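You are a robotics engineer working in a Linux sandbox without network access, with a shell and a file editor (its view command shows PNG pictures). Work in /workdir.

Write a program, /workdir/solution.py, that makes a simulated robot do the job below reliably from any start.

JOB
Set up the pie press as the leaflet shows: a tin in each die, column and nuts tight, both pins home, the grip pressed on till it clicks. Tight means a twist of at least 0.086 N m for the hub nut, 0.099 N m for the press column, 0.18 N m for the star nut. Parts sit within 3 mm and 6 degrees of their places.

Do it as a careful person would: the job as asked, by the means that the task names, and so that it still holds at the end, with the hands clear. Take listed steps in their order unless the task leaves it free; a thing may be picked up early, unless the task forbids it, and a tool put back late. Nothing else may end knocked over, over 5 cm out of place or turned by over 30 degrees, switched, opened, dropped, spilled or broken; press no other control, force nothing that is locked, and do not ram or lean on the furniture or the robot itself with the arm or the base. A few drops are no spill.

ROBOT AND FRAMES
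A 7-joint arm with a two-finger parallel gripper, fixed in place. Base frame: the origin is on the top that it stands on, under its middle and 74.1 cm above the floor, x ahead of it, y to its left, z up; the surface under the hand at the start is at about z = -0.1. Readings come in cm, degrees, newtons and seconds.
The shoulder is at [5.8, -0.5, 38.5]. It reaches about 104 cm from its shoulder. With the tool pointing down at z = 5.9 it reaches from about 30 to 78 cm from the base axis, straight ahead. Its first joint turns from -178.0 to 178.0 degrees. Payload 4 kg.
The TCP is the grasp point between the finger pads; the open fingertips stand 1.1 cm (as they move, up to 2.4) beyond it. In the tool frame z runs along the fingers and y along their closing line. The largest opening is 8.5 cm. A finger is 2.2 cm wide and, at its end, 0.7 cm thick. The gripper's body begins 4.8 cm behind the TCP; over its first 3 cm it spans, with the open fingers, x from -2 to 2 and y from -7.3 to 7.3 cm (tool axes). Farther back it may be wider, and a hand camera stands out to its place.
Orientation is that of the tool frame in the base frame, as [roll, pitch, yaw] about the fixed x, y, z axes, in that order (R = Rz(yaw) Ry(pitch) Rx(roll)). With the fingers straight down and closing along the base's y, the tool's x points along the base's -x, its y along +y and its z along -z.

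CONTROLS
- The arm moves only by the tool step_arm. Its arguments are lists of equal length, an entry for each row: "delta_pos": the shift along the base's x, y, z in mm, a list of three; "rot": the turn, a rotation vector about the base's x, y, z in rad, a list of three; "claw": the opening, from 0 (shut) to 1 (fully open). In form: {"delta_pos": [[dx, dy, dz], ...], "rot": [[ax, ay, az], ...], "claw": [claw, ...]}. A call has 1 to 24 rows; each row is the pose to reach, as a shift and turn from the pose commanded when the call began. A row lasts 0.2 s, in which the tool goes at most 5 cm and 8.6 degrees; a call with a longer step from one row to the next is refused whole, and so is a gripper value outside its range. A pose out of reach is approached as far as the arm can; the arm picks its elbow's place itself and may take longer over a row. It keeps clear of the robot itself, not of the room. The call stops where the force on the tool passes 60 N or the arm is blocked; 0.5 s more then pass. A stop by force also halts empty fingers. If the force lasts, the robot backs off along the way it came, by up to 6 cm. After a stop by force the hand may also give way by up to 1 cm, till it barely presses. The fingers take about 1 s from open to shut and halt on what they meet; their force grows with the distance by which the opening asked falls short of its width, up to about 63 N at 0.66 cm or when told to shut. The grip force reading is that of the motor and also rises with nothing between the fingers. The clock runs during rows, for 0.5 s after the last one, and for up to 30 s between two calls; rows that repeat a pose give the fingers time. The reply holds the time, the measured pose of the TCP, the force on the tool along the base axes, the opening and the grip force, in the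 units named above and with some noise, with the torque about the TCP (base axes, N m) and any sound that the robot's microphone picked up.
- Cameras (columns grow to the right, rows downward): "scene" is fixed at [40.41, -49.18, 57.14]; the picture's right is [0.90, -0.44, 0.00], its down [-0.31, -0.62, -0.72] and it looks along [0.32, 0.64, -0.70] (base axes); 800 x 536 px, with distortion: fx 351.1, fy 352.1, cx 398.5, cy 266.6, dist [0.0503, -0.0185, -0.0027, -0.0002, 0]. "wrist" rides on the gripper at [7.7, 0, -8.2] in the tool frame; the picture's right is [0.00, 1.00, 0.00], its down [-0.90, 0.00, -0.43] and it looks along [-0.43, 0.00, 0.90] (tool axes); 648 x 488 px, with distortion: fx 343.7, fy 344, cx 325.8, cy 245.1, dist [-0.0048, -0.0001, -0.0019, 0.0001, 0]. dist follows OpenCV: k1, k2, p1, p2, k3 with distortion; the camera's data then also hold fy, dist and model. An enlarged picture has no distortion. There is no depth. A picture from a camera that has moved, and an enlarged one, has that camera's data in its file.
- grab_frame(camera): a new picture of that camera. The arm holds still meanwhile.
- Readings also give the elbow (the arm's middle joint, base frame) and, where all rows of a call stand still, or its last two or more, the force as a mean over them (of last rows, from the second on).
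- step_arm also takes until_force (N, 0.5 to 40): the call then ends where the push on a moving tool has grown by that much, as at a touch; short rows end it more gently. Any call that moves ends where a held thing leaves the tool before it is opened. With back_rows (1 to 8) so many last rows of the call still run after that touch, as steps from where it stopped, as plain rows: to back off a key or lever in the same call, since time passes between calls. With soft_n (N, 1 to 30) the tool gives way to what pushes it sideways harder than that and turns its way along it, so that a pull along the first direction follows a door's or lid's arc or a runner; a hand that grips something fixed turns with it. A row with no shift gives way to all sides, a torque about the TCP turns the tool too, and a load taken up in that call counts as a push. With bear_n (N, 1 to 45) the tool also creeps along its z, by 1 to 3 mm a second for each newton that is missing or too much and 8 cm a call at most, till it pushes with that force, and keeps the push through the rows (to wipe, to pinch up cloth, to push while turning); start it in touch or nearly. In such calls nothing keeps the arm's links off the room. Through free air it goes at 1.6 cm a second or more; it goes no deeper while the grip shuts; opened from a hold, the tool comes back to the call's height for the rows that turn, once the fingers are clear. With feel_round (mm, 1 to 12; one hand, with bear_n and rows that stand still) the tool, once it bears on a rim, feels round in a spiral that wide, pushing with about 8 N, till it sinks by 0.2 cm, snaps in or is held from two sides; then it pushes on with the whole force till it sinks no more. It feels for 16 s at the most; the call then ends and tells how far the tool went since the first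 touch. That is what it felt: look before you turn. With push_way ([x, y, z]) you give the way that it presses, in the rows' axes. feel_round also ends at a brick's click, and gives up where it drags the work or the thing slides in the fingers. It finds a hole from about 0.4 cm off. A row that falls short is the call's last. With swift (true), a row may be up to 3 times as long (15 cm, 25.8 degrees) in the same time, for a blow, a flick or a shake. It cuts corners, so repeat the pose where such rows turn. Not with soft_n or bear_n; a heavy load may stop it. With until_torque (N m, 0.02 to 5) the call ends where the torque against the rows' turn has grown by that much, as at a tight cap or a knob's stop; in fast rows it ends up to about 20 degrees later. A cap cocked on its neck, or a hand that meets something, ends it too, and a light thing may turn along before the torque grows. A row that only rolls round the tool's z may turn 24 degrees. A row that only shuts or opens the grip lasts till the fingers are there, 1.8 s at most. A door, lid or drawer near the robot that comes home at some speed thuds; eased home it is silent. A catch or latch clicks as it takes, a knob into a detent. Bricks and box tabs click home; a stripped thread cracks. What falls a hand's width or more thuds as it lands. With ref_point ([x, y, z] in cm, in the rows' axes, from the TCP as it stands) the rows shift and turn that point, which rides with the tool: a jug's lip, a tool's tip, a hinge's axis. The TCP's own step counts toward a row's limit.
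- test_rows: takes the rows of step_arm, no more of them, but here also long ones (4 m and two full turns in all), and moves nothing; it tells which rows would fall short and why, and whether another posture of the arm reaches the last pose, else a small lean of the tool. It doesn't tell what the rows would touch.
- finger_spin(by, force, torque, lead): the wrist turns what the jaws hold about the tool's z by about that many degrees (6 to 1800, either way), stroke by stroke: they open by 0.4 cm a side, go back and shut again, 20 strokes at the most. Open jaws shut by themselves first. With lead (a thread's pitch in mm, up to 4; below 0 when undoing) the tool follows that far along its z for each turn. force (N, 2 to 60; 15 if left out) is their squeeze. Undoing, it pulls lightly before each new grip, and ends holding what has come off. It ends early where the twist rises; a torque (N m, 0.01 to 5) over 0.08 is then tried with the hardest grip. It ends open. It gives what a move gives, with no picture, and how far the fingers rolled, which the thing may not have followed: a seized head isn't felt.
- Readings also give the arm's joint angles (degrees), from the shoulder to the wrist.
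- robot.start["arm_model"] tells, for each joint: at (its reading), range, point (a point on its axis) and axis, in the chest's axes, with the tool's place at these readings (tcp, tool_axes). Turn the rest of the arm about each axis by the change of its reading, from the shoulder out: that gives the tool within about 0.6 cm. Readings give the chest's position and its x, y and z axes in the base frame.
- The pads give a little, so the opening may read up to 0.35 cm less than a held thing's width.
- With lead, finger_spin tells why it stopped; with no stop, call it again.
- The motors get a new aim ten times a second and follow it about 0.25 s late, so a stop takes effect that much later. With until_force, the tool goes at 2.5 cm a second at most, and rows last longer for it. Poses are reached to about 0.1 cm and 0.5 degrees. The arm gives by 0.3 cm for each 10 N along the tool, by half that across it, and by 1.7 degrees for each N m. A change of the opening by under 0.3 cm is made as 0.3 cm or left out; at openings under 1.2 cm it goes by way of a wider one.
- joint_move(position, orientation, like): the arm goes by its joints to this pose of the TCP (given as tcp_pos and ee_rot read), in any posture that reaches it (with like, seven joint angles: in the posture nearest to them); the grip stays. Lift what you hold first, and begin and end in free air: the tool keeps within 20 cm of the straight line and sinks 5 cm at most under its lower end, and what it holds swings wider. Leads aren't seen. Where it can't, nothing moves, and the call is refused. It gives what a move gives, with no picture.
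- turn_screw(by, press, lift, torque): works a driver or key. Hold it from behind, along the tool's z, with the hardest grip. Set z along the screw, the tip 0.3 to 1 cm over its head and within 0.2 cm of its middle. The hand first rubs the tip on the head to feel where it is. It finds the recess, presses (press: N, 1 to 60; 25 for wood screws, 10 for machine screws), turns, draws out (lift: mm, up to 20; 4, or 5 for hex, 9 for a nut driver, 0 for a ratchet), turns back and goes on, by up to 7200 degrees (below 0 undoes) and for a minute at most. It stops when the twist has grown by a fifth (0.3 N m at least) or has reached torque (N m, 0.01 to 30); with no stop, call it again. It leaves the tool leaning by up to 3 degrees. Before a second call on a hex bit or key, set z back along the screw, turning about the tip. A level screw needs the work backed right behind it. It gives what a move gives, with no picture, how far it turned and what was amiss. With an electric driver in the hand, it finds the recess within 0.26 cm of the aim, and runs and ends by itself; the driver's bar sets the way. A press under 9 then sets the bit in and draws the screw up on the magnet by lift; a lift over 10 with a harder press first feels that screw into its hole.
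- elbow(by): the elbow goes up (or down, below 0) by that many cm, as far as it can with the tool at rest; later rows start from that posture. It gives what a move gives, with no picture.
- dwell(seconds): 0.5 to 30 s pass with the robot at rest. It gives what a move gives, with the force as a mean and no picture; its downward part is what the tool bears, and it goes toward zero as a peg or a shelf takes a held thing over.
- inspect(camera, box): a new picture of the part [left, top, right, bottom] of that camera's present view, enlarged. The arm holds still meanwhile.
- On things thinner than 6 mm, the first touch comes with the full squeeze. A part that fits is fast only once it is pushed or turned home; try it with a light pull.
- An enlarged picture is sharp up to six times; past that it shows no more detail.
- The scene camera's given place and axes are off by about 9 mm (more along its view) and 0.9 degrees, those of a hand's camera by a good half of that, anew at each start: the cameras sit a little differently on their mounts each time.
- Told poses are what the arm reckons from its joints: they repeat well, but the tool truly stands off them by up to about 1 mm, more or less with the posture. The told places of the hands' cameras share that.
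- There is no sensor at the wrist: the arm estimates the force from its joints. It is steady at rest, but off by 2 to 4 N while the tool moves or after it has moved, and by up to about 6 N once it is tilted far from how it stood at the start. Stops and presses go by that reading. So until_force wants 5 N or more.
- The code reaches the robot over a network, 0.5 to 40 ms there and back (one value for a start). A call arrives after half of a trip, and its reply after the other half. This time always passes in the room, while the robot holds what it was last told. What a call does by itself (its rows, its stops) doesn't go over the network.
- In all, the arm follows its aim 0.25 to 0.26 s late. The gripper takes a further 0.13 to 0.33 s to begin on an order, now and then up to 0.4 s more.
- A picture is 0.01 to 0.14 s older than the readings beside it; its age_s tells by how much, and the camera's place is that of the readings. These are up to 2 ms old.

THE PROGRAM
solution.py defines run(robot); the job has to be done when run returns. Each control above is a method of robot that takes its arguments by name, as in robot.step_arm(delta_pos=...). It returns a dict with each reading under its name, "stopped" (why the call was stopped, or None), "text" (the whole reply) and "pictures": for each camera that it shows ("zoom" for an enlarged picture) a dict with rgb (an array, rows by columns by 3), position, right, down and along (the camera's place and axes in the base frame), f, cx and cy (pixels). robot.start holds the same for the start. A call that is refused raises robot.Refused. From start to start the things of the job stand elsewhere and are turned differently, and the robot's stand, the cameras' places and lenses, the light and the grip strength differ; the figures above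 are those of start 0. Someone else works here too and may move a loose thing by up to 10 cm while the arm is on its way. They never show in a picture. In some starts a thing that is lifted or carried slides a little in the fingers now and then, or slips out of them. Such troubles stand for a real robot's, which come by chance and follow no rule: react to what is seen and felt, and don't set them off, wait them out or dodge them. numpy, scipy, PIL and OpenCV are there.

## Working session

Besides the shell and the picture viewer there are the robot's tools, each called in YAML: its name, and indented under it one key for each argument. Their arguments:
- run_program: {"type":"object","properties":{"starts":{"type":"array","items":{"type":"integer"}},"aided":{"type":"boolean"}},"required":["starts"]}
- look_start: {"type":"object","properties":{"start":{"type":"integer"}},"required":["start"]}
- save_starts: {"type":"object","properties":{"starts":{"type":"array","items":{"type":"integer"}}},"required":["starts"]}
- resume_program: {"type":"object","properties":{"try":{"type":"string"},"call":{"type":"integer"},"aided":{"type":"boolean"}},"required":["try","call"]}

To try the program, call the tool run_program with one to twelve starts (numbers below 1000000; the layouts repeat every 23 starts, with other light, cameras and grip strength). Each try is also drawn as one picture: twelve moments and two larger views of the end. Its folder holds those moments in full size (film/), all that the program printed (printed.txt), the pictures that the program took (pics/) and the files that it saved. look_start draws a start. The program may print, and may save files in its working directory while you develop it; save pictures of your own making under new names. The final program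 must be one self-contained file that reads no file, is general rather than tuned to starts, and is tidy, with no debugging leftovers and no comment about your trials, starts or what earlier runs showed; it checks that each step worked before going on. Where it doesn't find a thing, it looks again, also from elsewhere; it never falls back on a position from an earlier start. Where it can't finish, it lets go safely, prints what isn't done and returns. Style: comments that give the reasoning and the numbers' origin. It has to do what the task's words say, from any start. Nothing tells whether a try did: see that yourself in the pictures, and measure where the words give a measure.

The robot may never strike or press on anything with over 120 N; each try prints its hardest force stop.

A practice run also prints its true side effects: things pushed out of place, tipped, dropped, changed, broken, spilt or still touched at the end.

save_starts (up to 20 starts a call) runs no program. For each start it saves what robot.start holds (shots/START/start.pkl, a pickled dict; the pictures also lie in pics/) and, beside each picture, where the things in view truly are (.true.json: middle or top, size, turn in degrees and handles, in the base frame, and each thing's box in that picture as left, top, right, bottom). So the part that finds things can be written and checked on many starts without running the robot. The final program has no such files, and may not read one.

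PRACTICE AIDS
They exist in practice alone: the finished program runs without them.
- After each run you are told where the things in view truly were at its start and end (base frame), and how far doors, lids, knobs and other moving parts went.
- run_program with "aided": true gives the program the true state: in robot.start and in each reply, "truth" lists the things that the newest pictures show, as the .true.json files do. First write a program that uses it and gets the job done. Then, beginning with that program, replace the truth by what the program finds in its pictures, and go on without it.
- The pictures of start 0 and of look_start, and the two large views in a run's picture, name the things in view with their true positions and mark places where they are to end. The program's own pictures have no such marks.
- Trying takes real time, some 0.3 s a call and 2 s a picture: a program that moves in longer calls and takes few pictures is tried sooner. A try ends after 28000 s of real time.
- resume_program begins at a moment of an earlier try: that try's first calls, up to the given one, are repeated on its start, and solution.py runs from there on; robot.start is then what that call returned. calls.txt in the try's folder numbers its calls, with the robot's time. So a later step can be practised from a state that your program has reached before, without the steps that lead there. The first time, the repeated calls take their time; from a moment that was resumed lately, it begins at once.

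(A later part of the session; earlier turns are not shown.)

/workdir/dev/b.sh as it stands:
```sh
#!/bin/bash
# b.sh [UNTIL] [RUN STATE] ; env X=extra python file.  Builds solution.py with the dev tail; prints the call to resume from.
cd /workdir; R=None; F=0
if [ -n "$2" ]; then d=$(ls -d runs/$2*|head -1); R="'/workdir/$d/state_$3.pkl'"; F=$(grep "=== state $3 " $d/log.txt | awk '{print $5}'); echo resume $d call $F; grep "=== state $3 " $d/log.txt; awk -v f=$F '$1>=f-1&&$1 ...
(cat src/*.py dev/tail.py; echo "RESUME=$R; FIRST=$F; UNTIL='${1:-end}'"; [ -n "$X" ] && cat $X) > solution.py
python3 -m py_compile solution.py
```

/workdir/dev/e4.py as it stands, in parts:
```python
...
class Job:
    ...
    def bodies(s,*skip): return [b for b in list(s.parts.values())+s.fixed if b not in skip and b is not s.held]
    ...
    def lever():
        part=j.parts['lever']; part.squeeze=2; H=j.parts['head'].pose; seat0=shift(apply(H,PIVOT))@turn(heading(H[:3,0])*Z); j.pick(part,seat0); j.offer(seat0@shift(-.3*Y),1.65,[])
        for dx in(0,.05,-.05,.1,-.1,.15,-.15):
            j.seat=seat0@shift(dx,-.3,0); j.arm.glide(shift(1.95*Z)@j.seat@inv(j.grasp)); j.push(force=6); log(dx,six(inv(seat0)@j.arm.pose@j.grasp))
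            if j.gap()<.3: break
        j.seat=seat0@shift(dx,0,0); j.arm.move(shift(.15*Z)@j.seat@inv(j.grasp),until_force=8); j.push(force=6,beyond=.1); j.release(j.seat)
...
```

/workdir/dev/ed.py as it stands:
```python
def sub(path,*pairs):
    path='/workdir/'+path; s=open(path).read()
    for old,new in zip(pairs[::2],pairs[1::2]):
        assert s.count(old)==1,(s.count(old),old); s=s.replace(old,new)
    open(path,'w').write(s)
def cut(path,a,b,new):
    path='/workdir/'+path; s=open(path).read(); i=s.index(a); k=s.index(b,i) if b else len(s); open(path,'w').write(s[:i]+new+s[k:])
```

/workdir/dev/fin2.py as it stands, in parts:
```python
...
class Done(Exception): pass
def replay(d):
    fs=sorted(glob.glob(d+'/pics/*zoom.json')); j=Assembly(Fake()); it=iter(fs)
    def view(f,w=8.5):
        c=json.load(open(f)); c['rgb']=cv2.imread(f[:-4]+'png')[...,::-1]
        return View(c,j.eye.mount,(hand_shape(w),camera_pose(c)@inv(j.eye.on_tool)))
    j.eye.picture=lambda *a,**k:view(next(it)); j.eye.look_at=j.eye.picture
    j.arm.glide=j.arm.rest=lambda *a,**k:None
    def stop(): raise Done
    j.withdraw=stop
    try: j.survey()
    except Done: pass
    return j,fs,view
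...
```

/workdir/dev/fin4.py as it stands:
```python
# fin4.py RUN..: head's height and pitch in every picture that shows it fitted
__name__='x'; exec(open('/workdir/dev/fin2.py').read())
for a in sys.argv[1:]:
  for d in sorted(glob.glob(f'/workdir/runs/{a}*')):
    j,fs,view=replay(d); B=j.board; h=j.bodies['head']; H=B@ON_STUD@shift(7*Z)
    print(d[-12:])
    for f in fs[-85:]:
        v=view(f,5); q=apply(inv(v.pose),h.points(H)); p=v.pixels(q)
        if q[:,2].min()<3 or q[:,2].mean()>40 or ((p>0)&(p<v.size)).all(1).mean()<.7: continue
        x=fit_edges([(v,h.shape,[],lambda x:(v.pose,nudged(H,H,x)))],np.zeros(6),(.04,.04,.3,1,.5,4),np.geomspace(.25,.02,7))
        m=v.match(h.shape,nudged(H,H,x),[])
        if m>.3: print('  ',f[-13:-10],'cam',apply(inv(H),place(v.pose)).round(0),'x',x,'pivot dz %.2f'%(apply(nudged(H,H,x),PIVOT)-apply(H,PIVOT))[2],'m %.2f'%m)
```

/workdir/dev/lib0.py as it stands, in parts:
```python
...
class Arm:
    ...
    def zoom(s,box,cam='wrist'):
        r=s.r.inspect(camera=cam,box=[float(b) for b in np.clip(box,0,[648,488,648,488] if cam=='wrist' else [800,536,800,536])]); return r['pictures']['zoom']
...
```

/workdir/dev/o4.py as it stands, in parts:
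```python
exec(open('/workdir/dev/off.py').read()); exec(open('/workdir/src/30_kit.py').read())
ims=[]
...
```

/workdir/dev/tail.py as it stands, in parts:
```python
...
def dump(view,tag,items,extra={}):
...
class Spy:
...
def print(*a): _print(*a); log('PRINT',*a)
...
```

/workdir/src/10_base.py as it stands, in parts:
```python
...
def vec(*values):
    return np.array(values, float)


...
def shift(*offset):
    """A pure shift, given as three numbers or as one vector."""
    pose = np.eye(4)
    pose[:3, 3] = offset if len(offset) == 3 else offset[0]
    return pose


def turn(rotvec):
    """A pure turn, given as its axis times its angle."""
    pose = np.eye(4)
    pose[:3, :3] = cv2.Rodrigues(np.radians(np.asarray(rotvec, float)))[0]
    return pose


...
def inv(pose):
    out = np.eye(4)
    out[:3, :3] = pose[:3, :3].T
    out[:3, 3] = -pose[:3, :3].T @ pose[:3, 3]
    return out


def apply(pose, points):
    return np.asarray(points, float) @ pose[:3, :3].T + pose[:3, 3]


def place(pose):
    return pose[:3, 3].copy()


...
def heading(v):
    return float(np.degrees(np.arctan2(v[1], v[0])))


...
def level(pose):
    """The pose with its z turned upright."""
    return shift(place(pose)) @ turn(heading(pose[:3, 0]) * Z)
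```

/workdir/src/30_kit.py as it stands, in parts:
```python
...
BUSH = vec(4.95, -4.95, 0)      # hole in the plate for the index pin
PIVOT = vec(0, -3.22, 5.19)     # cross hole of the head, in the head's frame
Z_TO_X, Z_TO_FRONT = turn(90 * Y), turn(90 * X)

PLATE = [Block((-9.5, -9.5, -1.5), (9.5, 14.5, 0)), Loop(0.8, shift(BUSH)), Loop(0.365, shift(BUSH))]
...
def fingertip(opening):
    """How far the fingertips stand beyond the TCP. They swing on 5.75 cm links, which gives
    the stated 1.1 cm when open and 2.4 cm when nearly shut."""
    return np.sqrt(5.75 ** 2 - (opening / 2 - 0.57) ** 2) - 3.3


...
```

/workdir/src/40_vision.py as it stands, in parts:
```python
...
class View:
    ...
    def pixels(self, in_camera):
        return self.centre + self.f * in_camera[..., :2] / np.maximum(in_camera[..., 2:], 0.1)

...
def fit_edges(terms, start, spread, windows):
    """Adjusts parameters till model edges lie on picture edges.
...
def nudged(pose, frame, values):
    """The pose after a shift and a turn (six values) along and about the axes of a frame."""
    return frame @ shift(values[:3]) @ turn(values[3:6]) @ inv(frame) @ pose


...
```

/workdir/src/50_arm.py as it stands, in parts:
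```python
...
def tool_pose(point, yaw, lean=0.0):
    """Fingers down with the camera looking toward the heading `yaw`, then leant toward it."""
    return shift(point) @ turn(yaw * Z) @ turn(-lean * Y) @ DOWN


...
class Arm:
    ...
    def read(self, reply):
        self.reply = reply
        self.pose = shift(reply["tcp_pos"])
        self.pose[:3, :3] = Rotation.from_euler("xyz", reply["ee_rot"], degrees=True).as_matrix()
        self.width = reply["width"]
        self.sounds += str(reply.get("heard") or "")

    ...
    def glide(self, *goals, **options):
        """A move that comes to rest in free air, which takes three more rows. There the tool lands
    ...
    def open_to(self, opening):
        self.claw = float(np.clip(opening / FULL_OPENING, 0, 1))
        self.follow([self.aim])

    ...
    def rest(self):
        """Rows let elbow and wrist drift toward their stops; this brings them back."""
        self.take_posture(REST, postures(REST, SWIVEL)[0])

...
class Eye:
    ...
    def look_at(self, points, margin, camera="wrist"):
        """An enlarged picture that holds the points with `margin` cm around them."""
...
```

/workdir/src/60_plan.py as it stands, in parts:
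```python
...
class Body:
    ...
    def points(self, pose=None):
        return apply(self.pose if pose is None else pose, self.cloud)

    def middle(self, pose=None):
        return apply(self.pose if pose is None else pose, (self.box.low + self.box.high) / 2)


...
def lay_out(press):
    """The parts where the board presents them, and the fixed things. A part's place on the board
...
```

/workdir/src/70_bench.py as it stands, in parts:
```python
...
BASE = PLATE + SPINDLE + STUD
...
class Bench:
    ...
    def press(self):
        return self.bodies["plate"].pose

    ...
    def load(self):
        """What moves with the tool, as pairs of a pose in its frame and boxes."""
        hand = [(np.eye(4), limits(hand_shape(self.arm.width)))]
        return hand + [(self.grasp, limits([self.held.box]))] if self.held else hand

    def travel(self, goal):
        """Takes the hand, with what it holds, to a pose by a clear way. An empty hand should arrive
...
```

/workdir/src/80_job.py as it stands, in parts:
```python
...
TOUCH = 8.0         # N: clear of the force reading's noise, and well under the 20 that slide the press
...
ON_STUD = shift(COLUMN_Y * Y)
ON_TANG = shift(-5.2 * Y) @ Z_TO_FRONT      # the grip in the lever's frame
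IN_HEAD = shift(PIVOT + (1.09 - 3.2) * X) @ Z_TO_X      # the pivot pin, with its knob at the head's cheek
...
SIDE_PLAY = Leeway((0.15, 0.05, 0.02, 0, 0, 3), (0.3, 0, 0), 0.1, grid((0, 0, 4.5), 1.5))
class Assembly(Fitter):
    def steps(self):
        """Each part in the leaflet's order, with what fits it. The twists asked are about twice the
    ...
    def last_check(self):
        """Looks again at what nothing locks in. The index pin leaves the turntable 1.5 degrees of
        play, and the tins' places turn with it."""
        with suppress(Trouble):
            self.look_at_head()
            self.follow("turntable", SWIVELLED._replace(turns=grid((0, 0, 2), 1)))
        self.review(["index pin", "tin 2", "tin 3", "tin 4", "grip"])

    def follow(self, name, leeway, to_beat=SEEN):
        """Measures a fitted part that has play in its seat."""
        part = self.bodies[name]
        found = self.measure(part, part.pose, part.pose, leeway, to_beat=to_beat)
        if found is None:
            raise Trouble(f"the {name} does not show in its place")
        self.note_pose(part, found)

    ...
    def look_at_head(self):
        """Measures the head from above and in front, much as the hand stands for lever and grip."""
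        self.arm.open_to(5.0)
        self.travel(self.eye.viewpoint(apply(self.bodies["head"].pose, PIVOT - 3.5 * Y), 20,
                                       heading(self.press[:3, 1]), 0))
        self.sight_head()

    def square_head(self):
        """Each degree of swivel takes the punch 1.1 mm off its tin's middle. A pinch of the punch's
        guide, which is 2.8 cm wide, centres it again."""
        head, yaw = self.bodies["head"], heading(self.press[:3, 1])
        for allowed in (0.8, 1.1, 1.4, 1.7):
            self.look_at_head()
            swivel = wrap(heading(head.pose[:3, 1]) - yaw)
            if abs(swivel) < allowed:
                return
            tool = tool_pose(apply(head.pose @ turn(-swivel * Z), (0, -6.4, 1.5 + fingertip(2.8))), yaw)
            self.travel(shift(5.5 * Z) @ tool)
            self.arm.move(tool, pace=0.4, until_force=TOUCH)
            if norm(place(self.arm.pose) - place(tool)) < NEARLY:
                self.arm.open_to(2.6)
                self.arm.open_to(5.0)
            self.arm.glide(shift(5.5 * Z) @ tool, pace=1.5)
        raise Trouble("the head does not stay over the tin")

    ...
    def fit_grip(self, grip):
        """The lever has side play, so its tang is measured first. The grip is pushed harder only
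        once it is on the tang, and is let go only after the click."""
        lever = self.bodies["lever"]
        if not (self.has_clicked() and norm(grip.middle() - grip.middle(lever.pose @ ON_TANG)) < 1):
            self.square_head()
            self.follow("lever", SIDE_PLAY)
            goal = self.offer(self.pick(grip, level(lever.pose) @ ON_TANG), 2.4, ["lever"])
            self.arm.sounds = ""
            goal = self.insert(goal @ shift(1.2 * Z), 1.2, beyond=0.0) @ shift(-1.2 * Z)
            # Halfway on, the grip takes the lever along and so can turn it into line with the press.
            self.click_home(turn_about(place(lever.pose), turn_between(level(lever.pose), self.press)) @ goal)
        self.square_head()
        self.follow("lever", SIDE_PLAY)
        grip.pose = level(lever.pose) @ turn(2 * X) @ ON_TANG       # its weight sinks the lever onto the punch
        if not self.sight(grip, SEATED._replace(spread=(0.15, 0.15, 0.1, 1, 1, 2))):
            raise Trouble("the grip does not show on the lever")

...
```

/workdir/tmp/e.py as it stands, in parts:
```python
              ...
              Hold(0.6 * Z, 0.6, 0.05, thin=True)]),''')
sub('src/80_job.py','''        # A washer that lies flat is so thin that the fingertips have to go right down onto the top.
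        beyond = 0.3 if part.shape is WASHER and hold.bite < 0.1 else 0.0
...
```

```bash
cd /workdir && python3 - <<'E'
exec(open('dev/ed.py').read())
sub('src/30_kit.py','''PIVOT = vec(0, -3.22, 5.19)     # cross hole of the head, in the head's frame
''','''PIVOT = vec(0, -3.22, 5.19)     # cross hole of the head, in the head's frame
GUIDE = vec(0, -6.4, 2.33)      # top of the head's guide for the punch, likewise
''')
sub('src/80_job.py','''    def square_head(self):
''','''    def settle_head(self):
        """The push on the grip can leave the head cocked on the column, which steepens the lever by
        2 degrees. The fingertips straddle the punch's 1.2 cm stem and press its guide back down."""
        self.look_at_head()
        self.arm.open_to(1.8)
        tool = tool_pose(apply(self.bodies["head"].pose, GUIDE + fingertip(1.8) * Z), heading(self.press[:3, 1]))
        self.travel(shift(5 * Z) @ tool)
        self.arm.move(shift(-0.3 * Z) @ tool, pace=0.25, until_force=TOUCH)
        self.arm.glide(shift(5 * Z) @ tool, pace=1.5)

    def square_head(self):
''','(0, -6.4, 1.5 + fingertip(2.8))','GUIDE + (fingertip(2.8) - 0.8) * Z',
'''        self.square_head()
        self.follow("lever", SIDE_PLAY)
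        grip.pose = level(lever.pose) @ turn(2 * X)''','''        self.settle_head()
        self.square_head()
        self.follow("lever", SIDE_PLAY)
        grip.pose = level(lever.pose) @ turn(3 * X)''')
E
cat > dev/mk.py <<'E'
__name__='x'; exec(open('/workdir/dev/fin2.py').read())
out={}
for k in (188,191):
    d=f'/workdir/runs/044_start{k}'; j,fs,view=replay(d); pics={}
    for c in('scene','wrist'):
        p=json.load(open(f'{d}/pics/000_{c}.json')); p['rgb']=cv2.imread(f'{d}/pics/000_{c}.png').shape; pics[c]=p
    out[k]=(j.board,j.eye.mount,j.eye.on_tool,pics)
pickle.dump(out,open('/workdir/tmp/mk.pkl','wb'))
E
python3 dev/mk.py
cat > dev/settle.py <<'E'
def run(robot):
    robot=Spy(robot); k=188 if robot.start['t']>1400 else 191
    B,mount,on_tool,pics=pickle.load(open('/workdir/tmp/mk.pkl','rb'))[k]
    robot.start['pictures']={c:dict(p,rgb=np.zeros(p['rgb'],np.uint8)) for c,p in pics.items()}
    j=Assembly(robot); j.board,j.eye.mount,j.eye.on_tool=B,mount,on_tool; j.bodies=lay_out(B); b=j.bodies
    for n,f in j.steps():
        if hasattr(f,'keywords'): b[n].pose=B@f.keywords['seat']
        j.fixed_to_press.append(n)
    b['index pin'].pose=B@shift(BUSH-1.1*Z); b['lever'].pose=b['head'].pose@shift(PIVOT-.05*Z); b['pivot pin'].pose=b['head'].pose@IN_HEAD
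    b['grip'].pose=b['lever'].pose@ON_TANG; j.fixed_to_press.remove('grip'); j.arm.sounds='snap'
    mv=j.arm.move
    def move(*g,**o):
        f0=j.arm.reply['force']; s=mv(*g,**o)
        if 'until_force' in o: print('press',s,'short',place(j.arm.pose)-place(g[-1]),f0,j.arm.reply['force']); j.eye.look_at([apply(b['head'].pose,GUIDE)],6,'scene')
        return s
    j.arm.move=move
    j.fit_grip(b['grip']); j.fixed_to_press.append('grip'); j.last_check(); j.arm.rest(); print('done')
E
X=dev/settle.py dev/b.sh
```

```text
(no output)
```

resume_program:
  try: "044_start188"
  call: 605

```text
start 188: the program ran to its end; ended at 1515 s after 30 calls; force stops 0; side effects: none; picture: runs/045_start188/film.png
truly, at the start (base frame, cm): thrust washer middle [74.6, -15.8, 2.3], turned 137.0 degrees; turntable middle [84.8, -27.5, 3.9], turned 137.0 degrees; index pin middle [63.6, 17.1, 3.6], turned 137.0 degrees; pie die middle [101.9, -18.8, 2.7], turned 137.0 degrees; pie tin middle [45.3, 34.9, 2.4], turned 137.0 degrees; pie die middle [95.3, -12.7, 2.7], turned 137.0 degrees; pie tin middle [51.9, 28.8, 2.4], turned 137.0 degrees; pie die middle [88.8, -6.5, 2.7], turned 137.0 degrees; pie tin middle [58.5, 22.6, 2.4], turned 137.0 degrees; pie die middle [79.6, -8.9, 2.7], turned 137.0 degrees; pie tin middle [39.5, 28.7, 2.4], turned 137.0 degrees; column sleeve middle [39.9, 6.4, 4.4], turned 137.0 degrees; press punch middle [33.7, 22.5, 6.2], turned 137.0 degrees; press head middle [36.8, 14.2, 4.5], turned 137.0 degrees; press lever middle [52.9, 8.6, 2.8], turned 137.0 degrees; pivot pin middle [47.3, 22.8, 2.9], turned 27.0 degrees
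truly, at the end (base frame, cm): turntable middle [64.9, -1.3, 5.2], turned 137.0 degrees; index pin middle [64.6, 5.7, 4.2], turned 137.0 degrees; pie die middle [61.0, 2.5, 4.9], turned 118.0 degrees; pie tin middle [68.6, 2.7, 5.9], turned 106.0 degrees; pie die middle [68.6, 2.7, 4.9], turned 65.0 degrees; pie tin middle [68.8, -5.0, 5.8], turned 93.0 degrees; pie die middle [68.8, -5.0, 4.9], turned -133.0 degrees; pie tin middle [61.2, -5.3, 5.7], turned 94.0 degrees; pie die middle [61.2, -5.2, 4.8], turned 45.0 degrees; pie tin middle [60.9, 2.4, 5.8], turned 79.0 degrees; column sleeve middle [56.9, -9.9, 7.0], turned 120.0 degrees; press punch middle [61.2, -5.3, 9.7], turned 101.0 degrees; press head middle [58.9, -7.7, 13.4], turned 137.0 degrees; press lever middle [61.4, -5.1, 15.2], turned 137.0 degrees; pivot pin middle [58.7, -7.2, 15.4], turned -132.0 degrees; hub nut middle [64.9, -1.3, 7.9], turned 149.0 degrees
press None short [ 0.04 -0.05  0.15] [-0.7, 0.7, -0.3] [1.1, -0.1, 2.5]
done
```

resume_program:
  try: "044_start191"
  call: 558

```text
start 191: the program ran to its end; ended at 1417 s after 30 calls; force stops 0; side effects: none; picture: runs/046_start191/film.png
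truly, at the start (base frame, cm): thrust washer middle [69.4, -24.5, 2.3], turned 131.0 degrees; turntable middle [78.5, -37.1, 3.9], turned 131.0 degrees; index pin middle [61.6, 9.3, 3.6], turned 131.0 degrees; pie die middle [96.3, -30.1, 2.7], turned 131.0 degrees; pie tin middle [45.1, 28.7, 2.4], turned 131.0 degrees; pie die middle [90.4, -23.3, 2.7], turned 131.0 degrees; pie tin middle [51.0, 22.0, 2.4], turned 131.0 degrees; pie die middle [84.4, -16.6, 2.7], turned 131.0 degrees; pie tin middle [57.0, 15.2, 2.4], turned 131.0 degrees; pie die middle [75.1, -18.1, 2.7], turned 131.0 degrees; pie tin middle [38.7, 23.1, 2.4], turned 131.0 degrees; column sleeve middle [37.0, 0.9, 4.4], turned 131.0 degrees; press punch middle [32.3, 17.5, 6.1], turned 131.0 degrees; press head middle [34.7, 8.9, 4.5], turned 131.0 degrees; press lever middle [50.1, 1.8, 2.8], turned 131.0 degrees; pivot pin middle [45.9, 16.5, 2.9], turned 22.0 degrees
truly, at the end (base frame, cm): turntable middle [61.1, -9.1, 5.1], turned 131.0 degrees; index pin middle [61.6, -2.1, 4.1], turned 131.0 degrees; pie die middle [57.6, -5.0, 4.8], turned 131.0 degrees; pie tin middle [65.2, -5.5, 5.9], turned 93.0 degrees; pie die middle [65.2, -5.5, 4.9], turned 71.0 degrees; pie tin middle [64.7, -13.1, 5.8], turned 80.0 degrees; pie die middle [64.7, -13.2, 4.8], turned 88.0 degrees; pie tin middle [57.0, -12.7, 5.7], turned 89.0 degrees; pie die middle [57.0, -12.6, 4.8], turned 81.0 degrees; pie tin middle [57.6, -5.0, 5.8], turned 72.0 degrees; column sleeve middle [52.3, -16.9, 7.0], turned 124.0 degrees; press punch middle [57.1, -12.7, 9.6], turned 91.0 degrees; press head middle [54.6, -14.9, 13.3], turned 131.0 degrees; press lever middle [57.2, -12.5, 15.2], turned 132.0 degrees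; pivot pin middle [54.4, -14.4, 15.4], turned -137.0 degrees; hub nut middle [61.1, -9.1, 7.9], turned 154.0 degrees
press None short [-0.05 -0.02  0.04] [0.7, 0.3, 1.2] [1.8, 0.8, 2.4]
done
```

```bash
cd /workdir; ls runs | tail -4; cat runs/045_start188/log.txt runs/046_start191/log.txt; cat > dev/fin5.py <<'E'
# fin5.py BASE RESUMED ...: head pitch and grip pitch after a resumed try
__name__='x'; exec(open('/workdir/dev/fin2.py').read())
for r in sys.argv[1:]:
    d=glob.glob(f'/workdir/runs/{r}*')[0]; j,fs,view=replay('/workdir/runs/044_'+d.split('_')[-1]); B=j.board
    for tag,fl in (('before',fs[-9:]),('after',sorted(glob.glob(d+'/pics/*zoom.json'))[-9:])):
        g,h=j.bodies['grip'],j.bodies['head']; H=B@ON_STUD@shift(7*Z); G=H@shift(PIVOT)@turn(3*X)@ON_TANG
        allv=[view(f,5) for f in fl]; out=[]
        for b,nom in((g,G),(h,H)):
            def shown(v):
                p=v.pixels(apply(inv(v.pose),b.points(nom))); return ((p>0)&(p<v.size)).all(1).mean()
            vs=[v for v in allv if shown(v)>.5]; fr=shift(b.middle(nom))@turn(heading(B[:3,0])*Z)
            out.append(fit_edges([(v,b.shape,[],lambda x,v=v:(v.pose,nudged(nom,fr,x))) for v in vs],np.zeros(6),(.5,.5,.5,4,4,4),np.geomspace(.25,.02,7)))
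        print(d[-12:],tag,'grip (from 3 deg)',out[0],'head',out[1])
E
python3 dev/fin5.py 045 046; python3 - <<'E'
import cv2,glob,numpy as np
ims=[cv2.resize(cv2.imread(sorted(glob.glob(f'/workdir/runs/{r}*/pics/*zoom.png'))[1]),(800,536)) for r in('045','046')]
cv2.imwrite('/workdir/tmp/v.png',np.hstack(ims))
E
```

```text
044_start192
044_start193
045_start188
046_start191
 s1 head [0.64] [ 0.01  0.01  0.06 -0.64 -0.   -0.57] 
  head at [ 0.01 11.81  7.06 -0.64 -0.   -0.57] board yaw 136.8
PRINT press None short [ 0.04 -0.05  0.15] [-0.7, 0.7, -0.3] [1.1, -0.1, 2.5]
 s2 head [0.64] [-0.01 -0.03 -0.01 -0.15 -0.    0.08] 
  head at [-0.   11.78  7.05 -0.79  0.   -0.5 ] board yaw 136.8
 s3 lever [0.84] [-0.03 -0.01 -0.01  0.   -0.    0.28] 
 s4 grip [0.85] [ 0.03  0.06 -0.04 -0.1   0.1   0.17] 
 s5 head [0.65] [ 0.02 -0.01 -0.   -0.06  0.    0.01] 
  head at [ 0.01 11.78  7.04 -0.84  0.   -0.49] board yaw 136.8
 s6 turntable [0.96] [ 0.01  0.    0.07 -0.16  0.   -0.15] 
 visit index pin
 s7 index pin [0.92] [-0.07 -0.02  0.    0.    0.    0.  ] 
 visit tin 2
 s8 tin 2 [0.85] [ 0.02  0.02  0.    0.   -0.   -0.81] 
 visit tin 3
 s9 tin 3 [0.86] [-0.02 -0.    0.    0.    0.    0.07] 
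 visit tin 4
 s10 tin 4 [0.87] [-0.04 -0.09  0.   -0.    0.    1.14] 
 visit grip
 s11 grip [0.77, 0.85] [ 0.04  0.   -0.    0.    0.   -0.14] WIDE [ 0.   -0.03 -0.14 -2.97 -1.02  0.15] 
  !call 30 joint_move {} [24.5, 28.0, 30.6, 79.4, -14.4, 76.2, 96.6] [24.5, 7.7, 75.5]
PRINT done
 s1 head [0.7] [ 0.02  0.    0.05 -0.68  0.   -0.33] 
  head at [ 0.02 11.8   7.05 -0.68  0.   -0.33] board yaw 131.8
PRINT press None short [-0.05 -0.02  0.04] [0.7, 0.3, 1.2] [1.8, 0.8, 2.4]
 s2 head [0.7] [ 0.01 -0.03  0.01 -0.22  0.    0.26] 
  head at [ 0.03 11.77  7.06 -0.91  0.   -0.06] board yaw 131.8
 s3 lever [0.83] [ 0.02 -0.06  0.    0.   -0.   -0.01] 
 s4 grip [0.95] [-0.04  0.04 -0.06 -0.22  0.25  0.34] 
 s5 head [0.71] [-0.02  0.01  0.   -0.05  0.    0.03] 
  head at [ 0.01 11.77  7.06 -0.96  0.   -0.03] board yaw 131.8
 s6 turntable [0.96] [ 0.03  0.    0.04 -0.21 -0.   -0.7 ] 
 visit index pin
 s7 index pin [0.93] [ 0.03 -0.09  0.    0.    0.    0.  ] 
 visit tin 2
 s8 tin 2 [0.86] [ 0.02 -0.02  0.   -0.    0.   -1.46] 
 visit tin 3
 s9 tin 3 [0.84] [-0.   -0.01  0.    0.    0.    0.04] 
 visit tin 4
 s10 tin 4 [0.86] [ 0.02 -0.05  0.    0.    0.    0.08] 
 visit grip
 s11 grip [0.76, 0.87] [ 0.06 -0.01  0.    0.   -0.   -0.27] WIDE [ 0.01 -0.03 -0.15 -0.66  0.65 -0.08] 
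  !call 30 joint_move {} [24.7, 28.2, 31.0, 79.2, -14.6, 76.5, 96.8] [24.61, 7.88, 75.38]
PRINT done
045_start188 before grip (from 3 deg) [-0.07 -0.01 -0.15  1.88 -0.04 -0.15] head [-0.03  0.02  0.11 -0.76  0.61 -0.36]
045_start188 after grip (from 3 deg) [-0.07 -0.   -0.15  1.49 -0.   -0.08] head [-0.03  0.04  0.04 -1.17  0.66 -0.3 ]
046_start191 before grip (from 3 deg) [ 0.05  0.04 -0.17  0.94 -1.47 -0.06] head [ 0.    0.04 -0.03 -1.65  0.07 -0.23]
046_start191 after grip (from 3 deg) [ 0.07  0.02 -0.13  1.57 -0.45  0.01] head [ 0.02  0.03  0.07 -1.12  0.08 -0.02]
```

View /workdir/tmp/v.png

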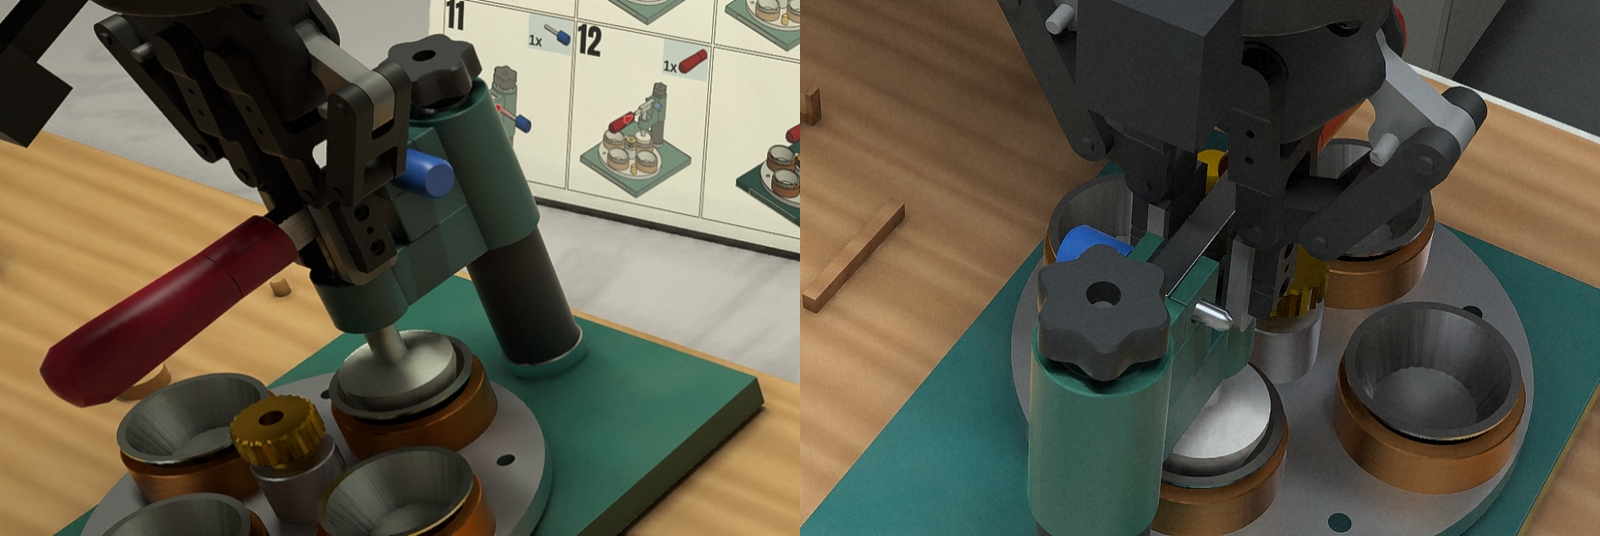

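```bash
cd /workdir && python3 - <<'E'
exec(open('dev/ed.py').read())
sub('src/80_job.py','self.arm.move(shift(-0.3 * Z) @ tool, pace=0.25, until_force=TOUCH)','self.arm.move(shift(-0.9 * Z) @ tool, pace=0.25, until_force=1.5 * TOUCH)')
E
X=dev/settle.py dev/b.sh
```

```text
(no output)
```

resume_program:
  try: "044_start188"
  call: 605

```text
start 188: the program ran to its end; ended at 1517 s after 30 calls; force stops 0; side effects: none; picture: runs/047_start188/film.png
truly, at the start (base frame, cm): thrust washer middle [74.6, -15.8, 2.3], turned 137.0 degrees; turntable middle [84.8, -27.5, 3.9], turned 137.0 degrees; index pin middle [63.6, 17.1, 3.6], turned 137.0 degrees; pie die middle [101.9, -18.8, 2.7], turned 137.0 degrees; pie tin middle [45.3, 34.9, 2.4], turned 137.0 degrees; pie die middle [95.3, -12.7, 2.7], turned 137.0 degrees; pie tin middle [51.9, 28.8, 2.4], turned 137.0 degrees; pie die middle [88.8, -6.5, 2.7], turned 137.0 degrees; pie tin middle [58.5, 22.6, 2.4], turned 137.0 degrees; pie die middle [79.6, -8.9, 2.7], turned 137.0 degrees; pie tin middle [39.5, 28.7, 2.4], turned 137.0 degrees; column sleeve middle [39.9, 6.4, 4.4], turned 137.0 degrees; press punch middle [33.7, 22.5, 6.2], turned 137.0 degrees; press head middle [36.8, 14.2, 4.5], turned 137.0 degrees; press lever middle [52.9, 8.6, 2.8], turned 137.0 degrees; pivot pin middle [47.3, 22.8, 2.9], turned 27.0 degrees
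truly, at the end (base frame, cm): turntable middle [64.9, -1.3, 5.2], turned 137.0 degrees; index pin middle [64.6, 5.7, 4.2], turned 137.0 degrees; pie die middle [61.0, 2.5, 4.9], turned 118.0 degrees; pie tin middle [68.6, 2.7, 5.9], turned 106.0 degrees; pie die middle [68.6, 2.7, 4.9], turned 65.0 degrees; pie tin middle [68.8, -5.0, 5.8], turned 93.0 degrees; pie die middle [68.8, -5.0, 4.9], turned -133.0 degrees; pie tin middle [61.3, -5.3, 5.7], turned 94.0 degrees; pie die middle [61.2, -5.2, 4.8], turned 45.0 degrees; pie tin middle [60.9, 2.4, 5.8], turned 79.0 degrees; column sleeve middle [56.9, -9.9, 7.0], turned 120.0 degrees; press punch middle [61.2, -5.3, 9.7], turned 101.0 degrees; press head middle [58.9, -7.7, 13.4], turned 137.0 degrees; press lever middle [61.4, -5.1, 15.2], turned 137.0 degrees; pivot pin middle [58.7, -7.2, 15.5], turned -132.0 degrees; hub nut middle [64.9, -1.3, 7.9], turned 149.0 degrees
press stopped in row 24: the force on the tool changed by as much as was asked; the commanded pose now lies on the row's line, as far along as the tool got short [ 0.05 -0.06  0.76] [-0.1, 0.3, -0.8] [0.3, 0.3, 0.8]
done
```

resume_program:
  try: "044_start191"
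  call: 558

```text
start 191: the program ran to its end; ended at 1418 s after 30 calls; force stops 0; side effects: none; picture: runs/048_start191/film.png
truly, at the start (base frame, cm): thrust washer middle [69.4, -24.5, 2.3], turned 131.0 degrees; turntable middle [78.5, -37.1, 3.9], turned 131.0 degrees; index pin middle [61.6, 9.3, 3.6], turned 131.0 degrees; pie die middle [96.3, -30.1, 2.7], turned 131.0 degrees; pie tin middle [45.1, 28.7, 2.4], turned 131.0 degrees; pie die middle [90.4, -23.3, 2.7], turned 131.0 degrees; pie tin middle [51.0, 22.0, 2.4], turned 131.0 degrees; pie die middle [84.4, -16.6, 2.7], turned 131.0 degrees; pie tin middle [57.0, 15.2, 2.4], turned 131.0 degrees; pie die middle [75.1, -18.1, 2.7], turned 131.0 degrees; pie tin middle [38.7, 23.1, 2.4], turned 131.0 degrees; column sleeve middle [37.0, 0.9, 4.4], turned 131.0 degrees; press punch middle [32.3, 17.5, 6.1], turned 131.0 degrees; press head middle [34.7, 8.9, 4.5], turned 131.0 degrees; press lever middle [50.1, 1.8, 2.8], turned 131.0 degrees; pivot pin middle [45.9, 16.5, 2.9], turned 22.0 degrees
truly, at the end (base frame, cm): turntable middle [61.1, -9.1, 5.1], turned 131.0 degrees; index pin middle [61.6, -2.1, 4.1], turned 131.0 degrees; pie die middle [57.6, -5.0, 4.8], turned 131.0 degrees; pie tin middle [65.2, -5.5, 5.9], turned 93.0 degrees; pie die middle [65.2, -5.5, 4.9], turned 72.0 degrees; pie tin middle [64.7, -13.1, 5.8], turned 80.0 degrees; pie die middle [64.7, -13.2, 4.8], turned 88.0 degrees; pie tin middle [57.0, -12.7, 5.7], turned 89.0 degrees; pie die middle [57.1, -12.6, 4.8], turned 81.0 degrees; pie tin middle [57.6, -5.0, 5.8], turned 72.0 degrees; column sleeve middle [52.3, -16.9, 7.0], turned 124.0 degrees; press punch middle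 [57.1, -12.7, 9.6], turned 91.0 degrees; press head middle [54.6, -14.9, 13.3], turned 131.0 degrees; press lever middle [57.3, -12.5, 15.2], turned 132.0 degrees; pivot pin middle [54.4, -14.5, 15.4], turned -137.0 degrees; hub nut middle [61.1, -9.1, 7.9], turned 154.0 degrees
press None short [ 0.01 -0.05  0.62] [0.7, 0.3, 1.2] [-1.3, 1.6, 12.3]
done
```

```bash
cd /workdir; grep -h -E "head|grip|lever" runs/047*/log.txt runs/048*/log.txt; python3 dev/fin5.py 047 048
```

```text
 s1 head [0.65] [ 0.01  0.02  0.06 -0.61 -0.   -0.59] 
  head at [ 0.01 11.82  7.06 -0.61 -0.   -0.59] board yaw 136.8
 s2 head [0.66] [-0.02 -0.05 -0.   -0.17  0.    0.09] 
  head at [-0.02 11.77  7.05 -0.79  0.   -0.5 ] board yaw 136.8
 s3 lever [0.78] [-0.03 -0.02  0.01  0.   -0.    0.24] 
 s4 grip [0.88] [ 0.02  0.06 -0.09 -0.14  0.14  0.2 ] 
 s5 head [0.66] [-0.01  0.   -0.01 -0.09  0.    0.02] 
  head at [-0.03 11.77  7.05 -0.87  0.   -0.48] board yaw 136.8
 visit grip
 s11 grip [0.77, 0.86] [-0.    0.03  0.   -0.   -0.   -0.2 ] WIDE [-0.04  0.   -0.13  1.    3.37 -0.3 ] 
 s1 head [0.71] [ 0.01  0.01  0.04 -0.69  0.   -0.29] 
  head at [ 0.01 11.81  7.04 -0.69  0.   -0.29] board yaw 131.8
 s2 head [0.71] [ 0.01 -0.04  0.02 -0.23 -0.    0.01] 
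  head at [ 0.02 11.77  7.07 -0.92  0.   -0.28] board yaw 131.8
 s3 lever [0.83] [ 0.02 -0.06  0.   -0.    0.   -0.15] 
 s4 grip [0.94] [-0.07  0.07 -0.07 -0.21  0.25  0.63] 
 s5 head [0.71] [-0.02  0.   -0.   -0.02 -0.    0.01] 
  head at [-0.   11.77  7.07 -0.94  0.   -0.27] board yaw 131.8
 visit grip
 s11 grip [0.77, 0.87] [ 0.05 -0.01  0.    0.   -0.   -0.29] WIDE [ 0.01 -0.03 -0.15  0.41  1.7  -0.15] 
047_start188 before grip (from 3 deg) [-0.07 -0.01 -0.15  1.88 -0.04 -0.15] head [-0.03  0.02  0.11 -0.76  0.61 -0.36]
047_start188 after grip (from 3 deg) [-0.08 -0.02 -0.1   1.11  2.33  0.07] head [-0.06  0.02  0.12 -0.78  0.72 -0.25]
048_start191 before grip (from 3 deg) [ 0.05  0.04 -0.17  0.94 -1.47 -0.06] head [ 0.    0.04 -0.03 -1.65  0.07 -0.23]
048_start191 after grip (from 3 deg) [ 0.03  0.03 -0.15  1.65  0.23  0.02] head [-0.01  0.03  0.08 -1.12 -0.05 -0.23]
```

```bash
cd /workdir && cp old/src_final0/*.py src/ && python3 - <<'E'
exec(open('dev/ed.py').read())
sub('src/80_job.py','level(lever.pose) @ turn(2 * X)','level(lever.pose) @ turn(3 * X)')
E
cat src/*.py > solution.py && python3 -m py_compile solution.py && diff solution.py runs/044_start188/solution.py
```

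```text
2061c2061
<         grip.pose = level(lever.pose) @ turn(3 * X) @ ON_TANG       # its weight sinks the lever onto the punch
---
>         grip.pose = level(lever.pose) @ turn(2 * X) @ ON_TANG       # its weight sinks the lever onto the punch
```

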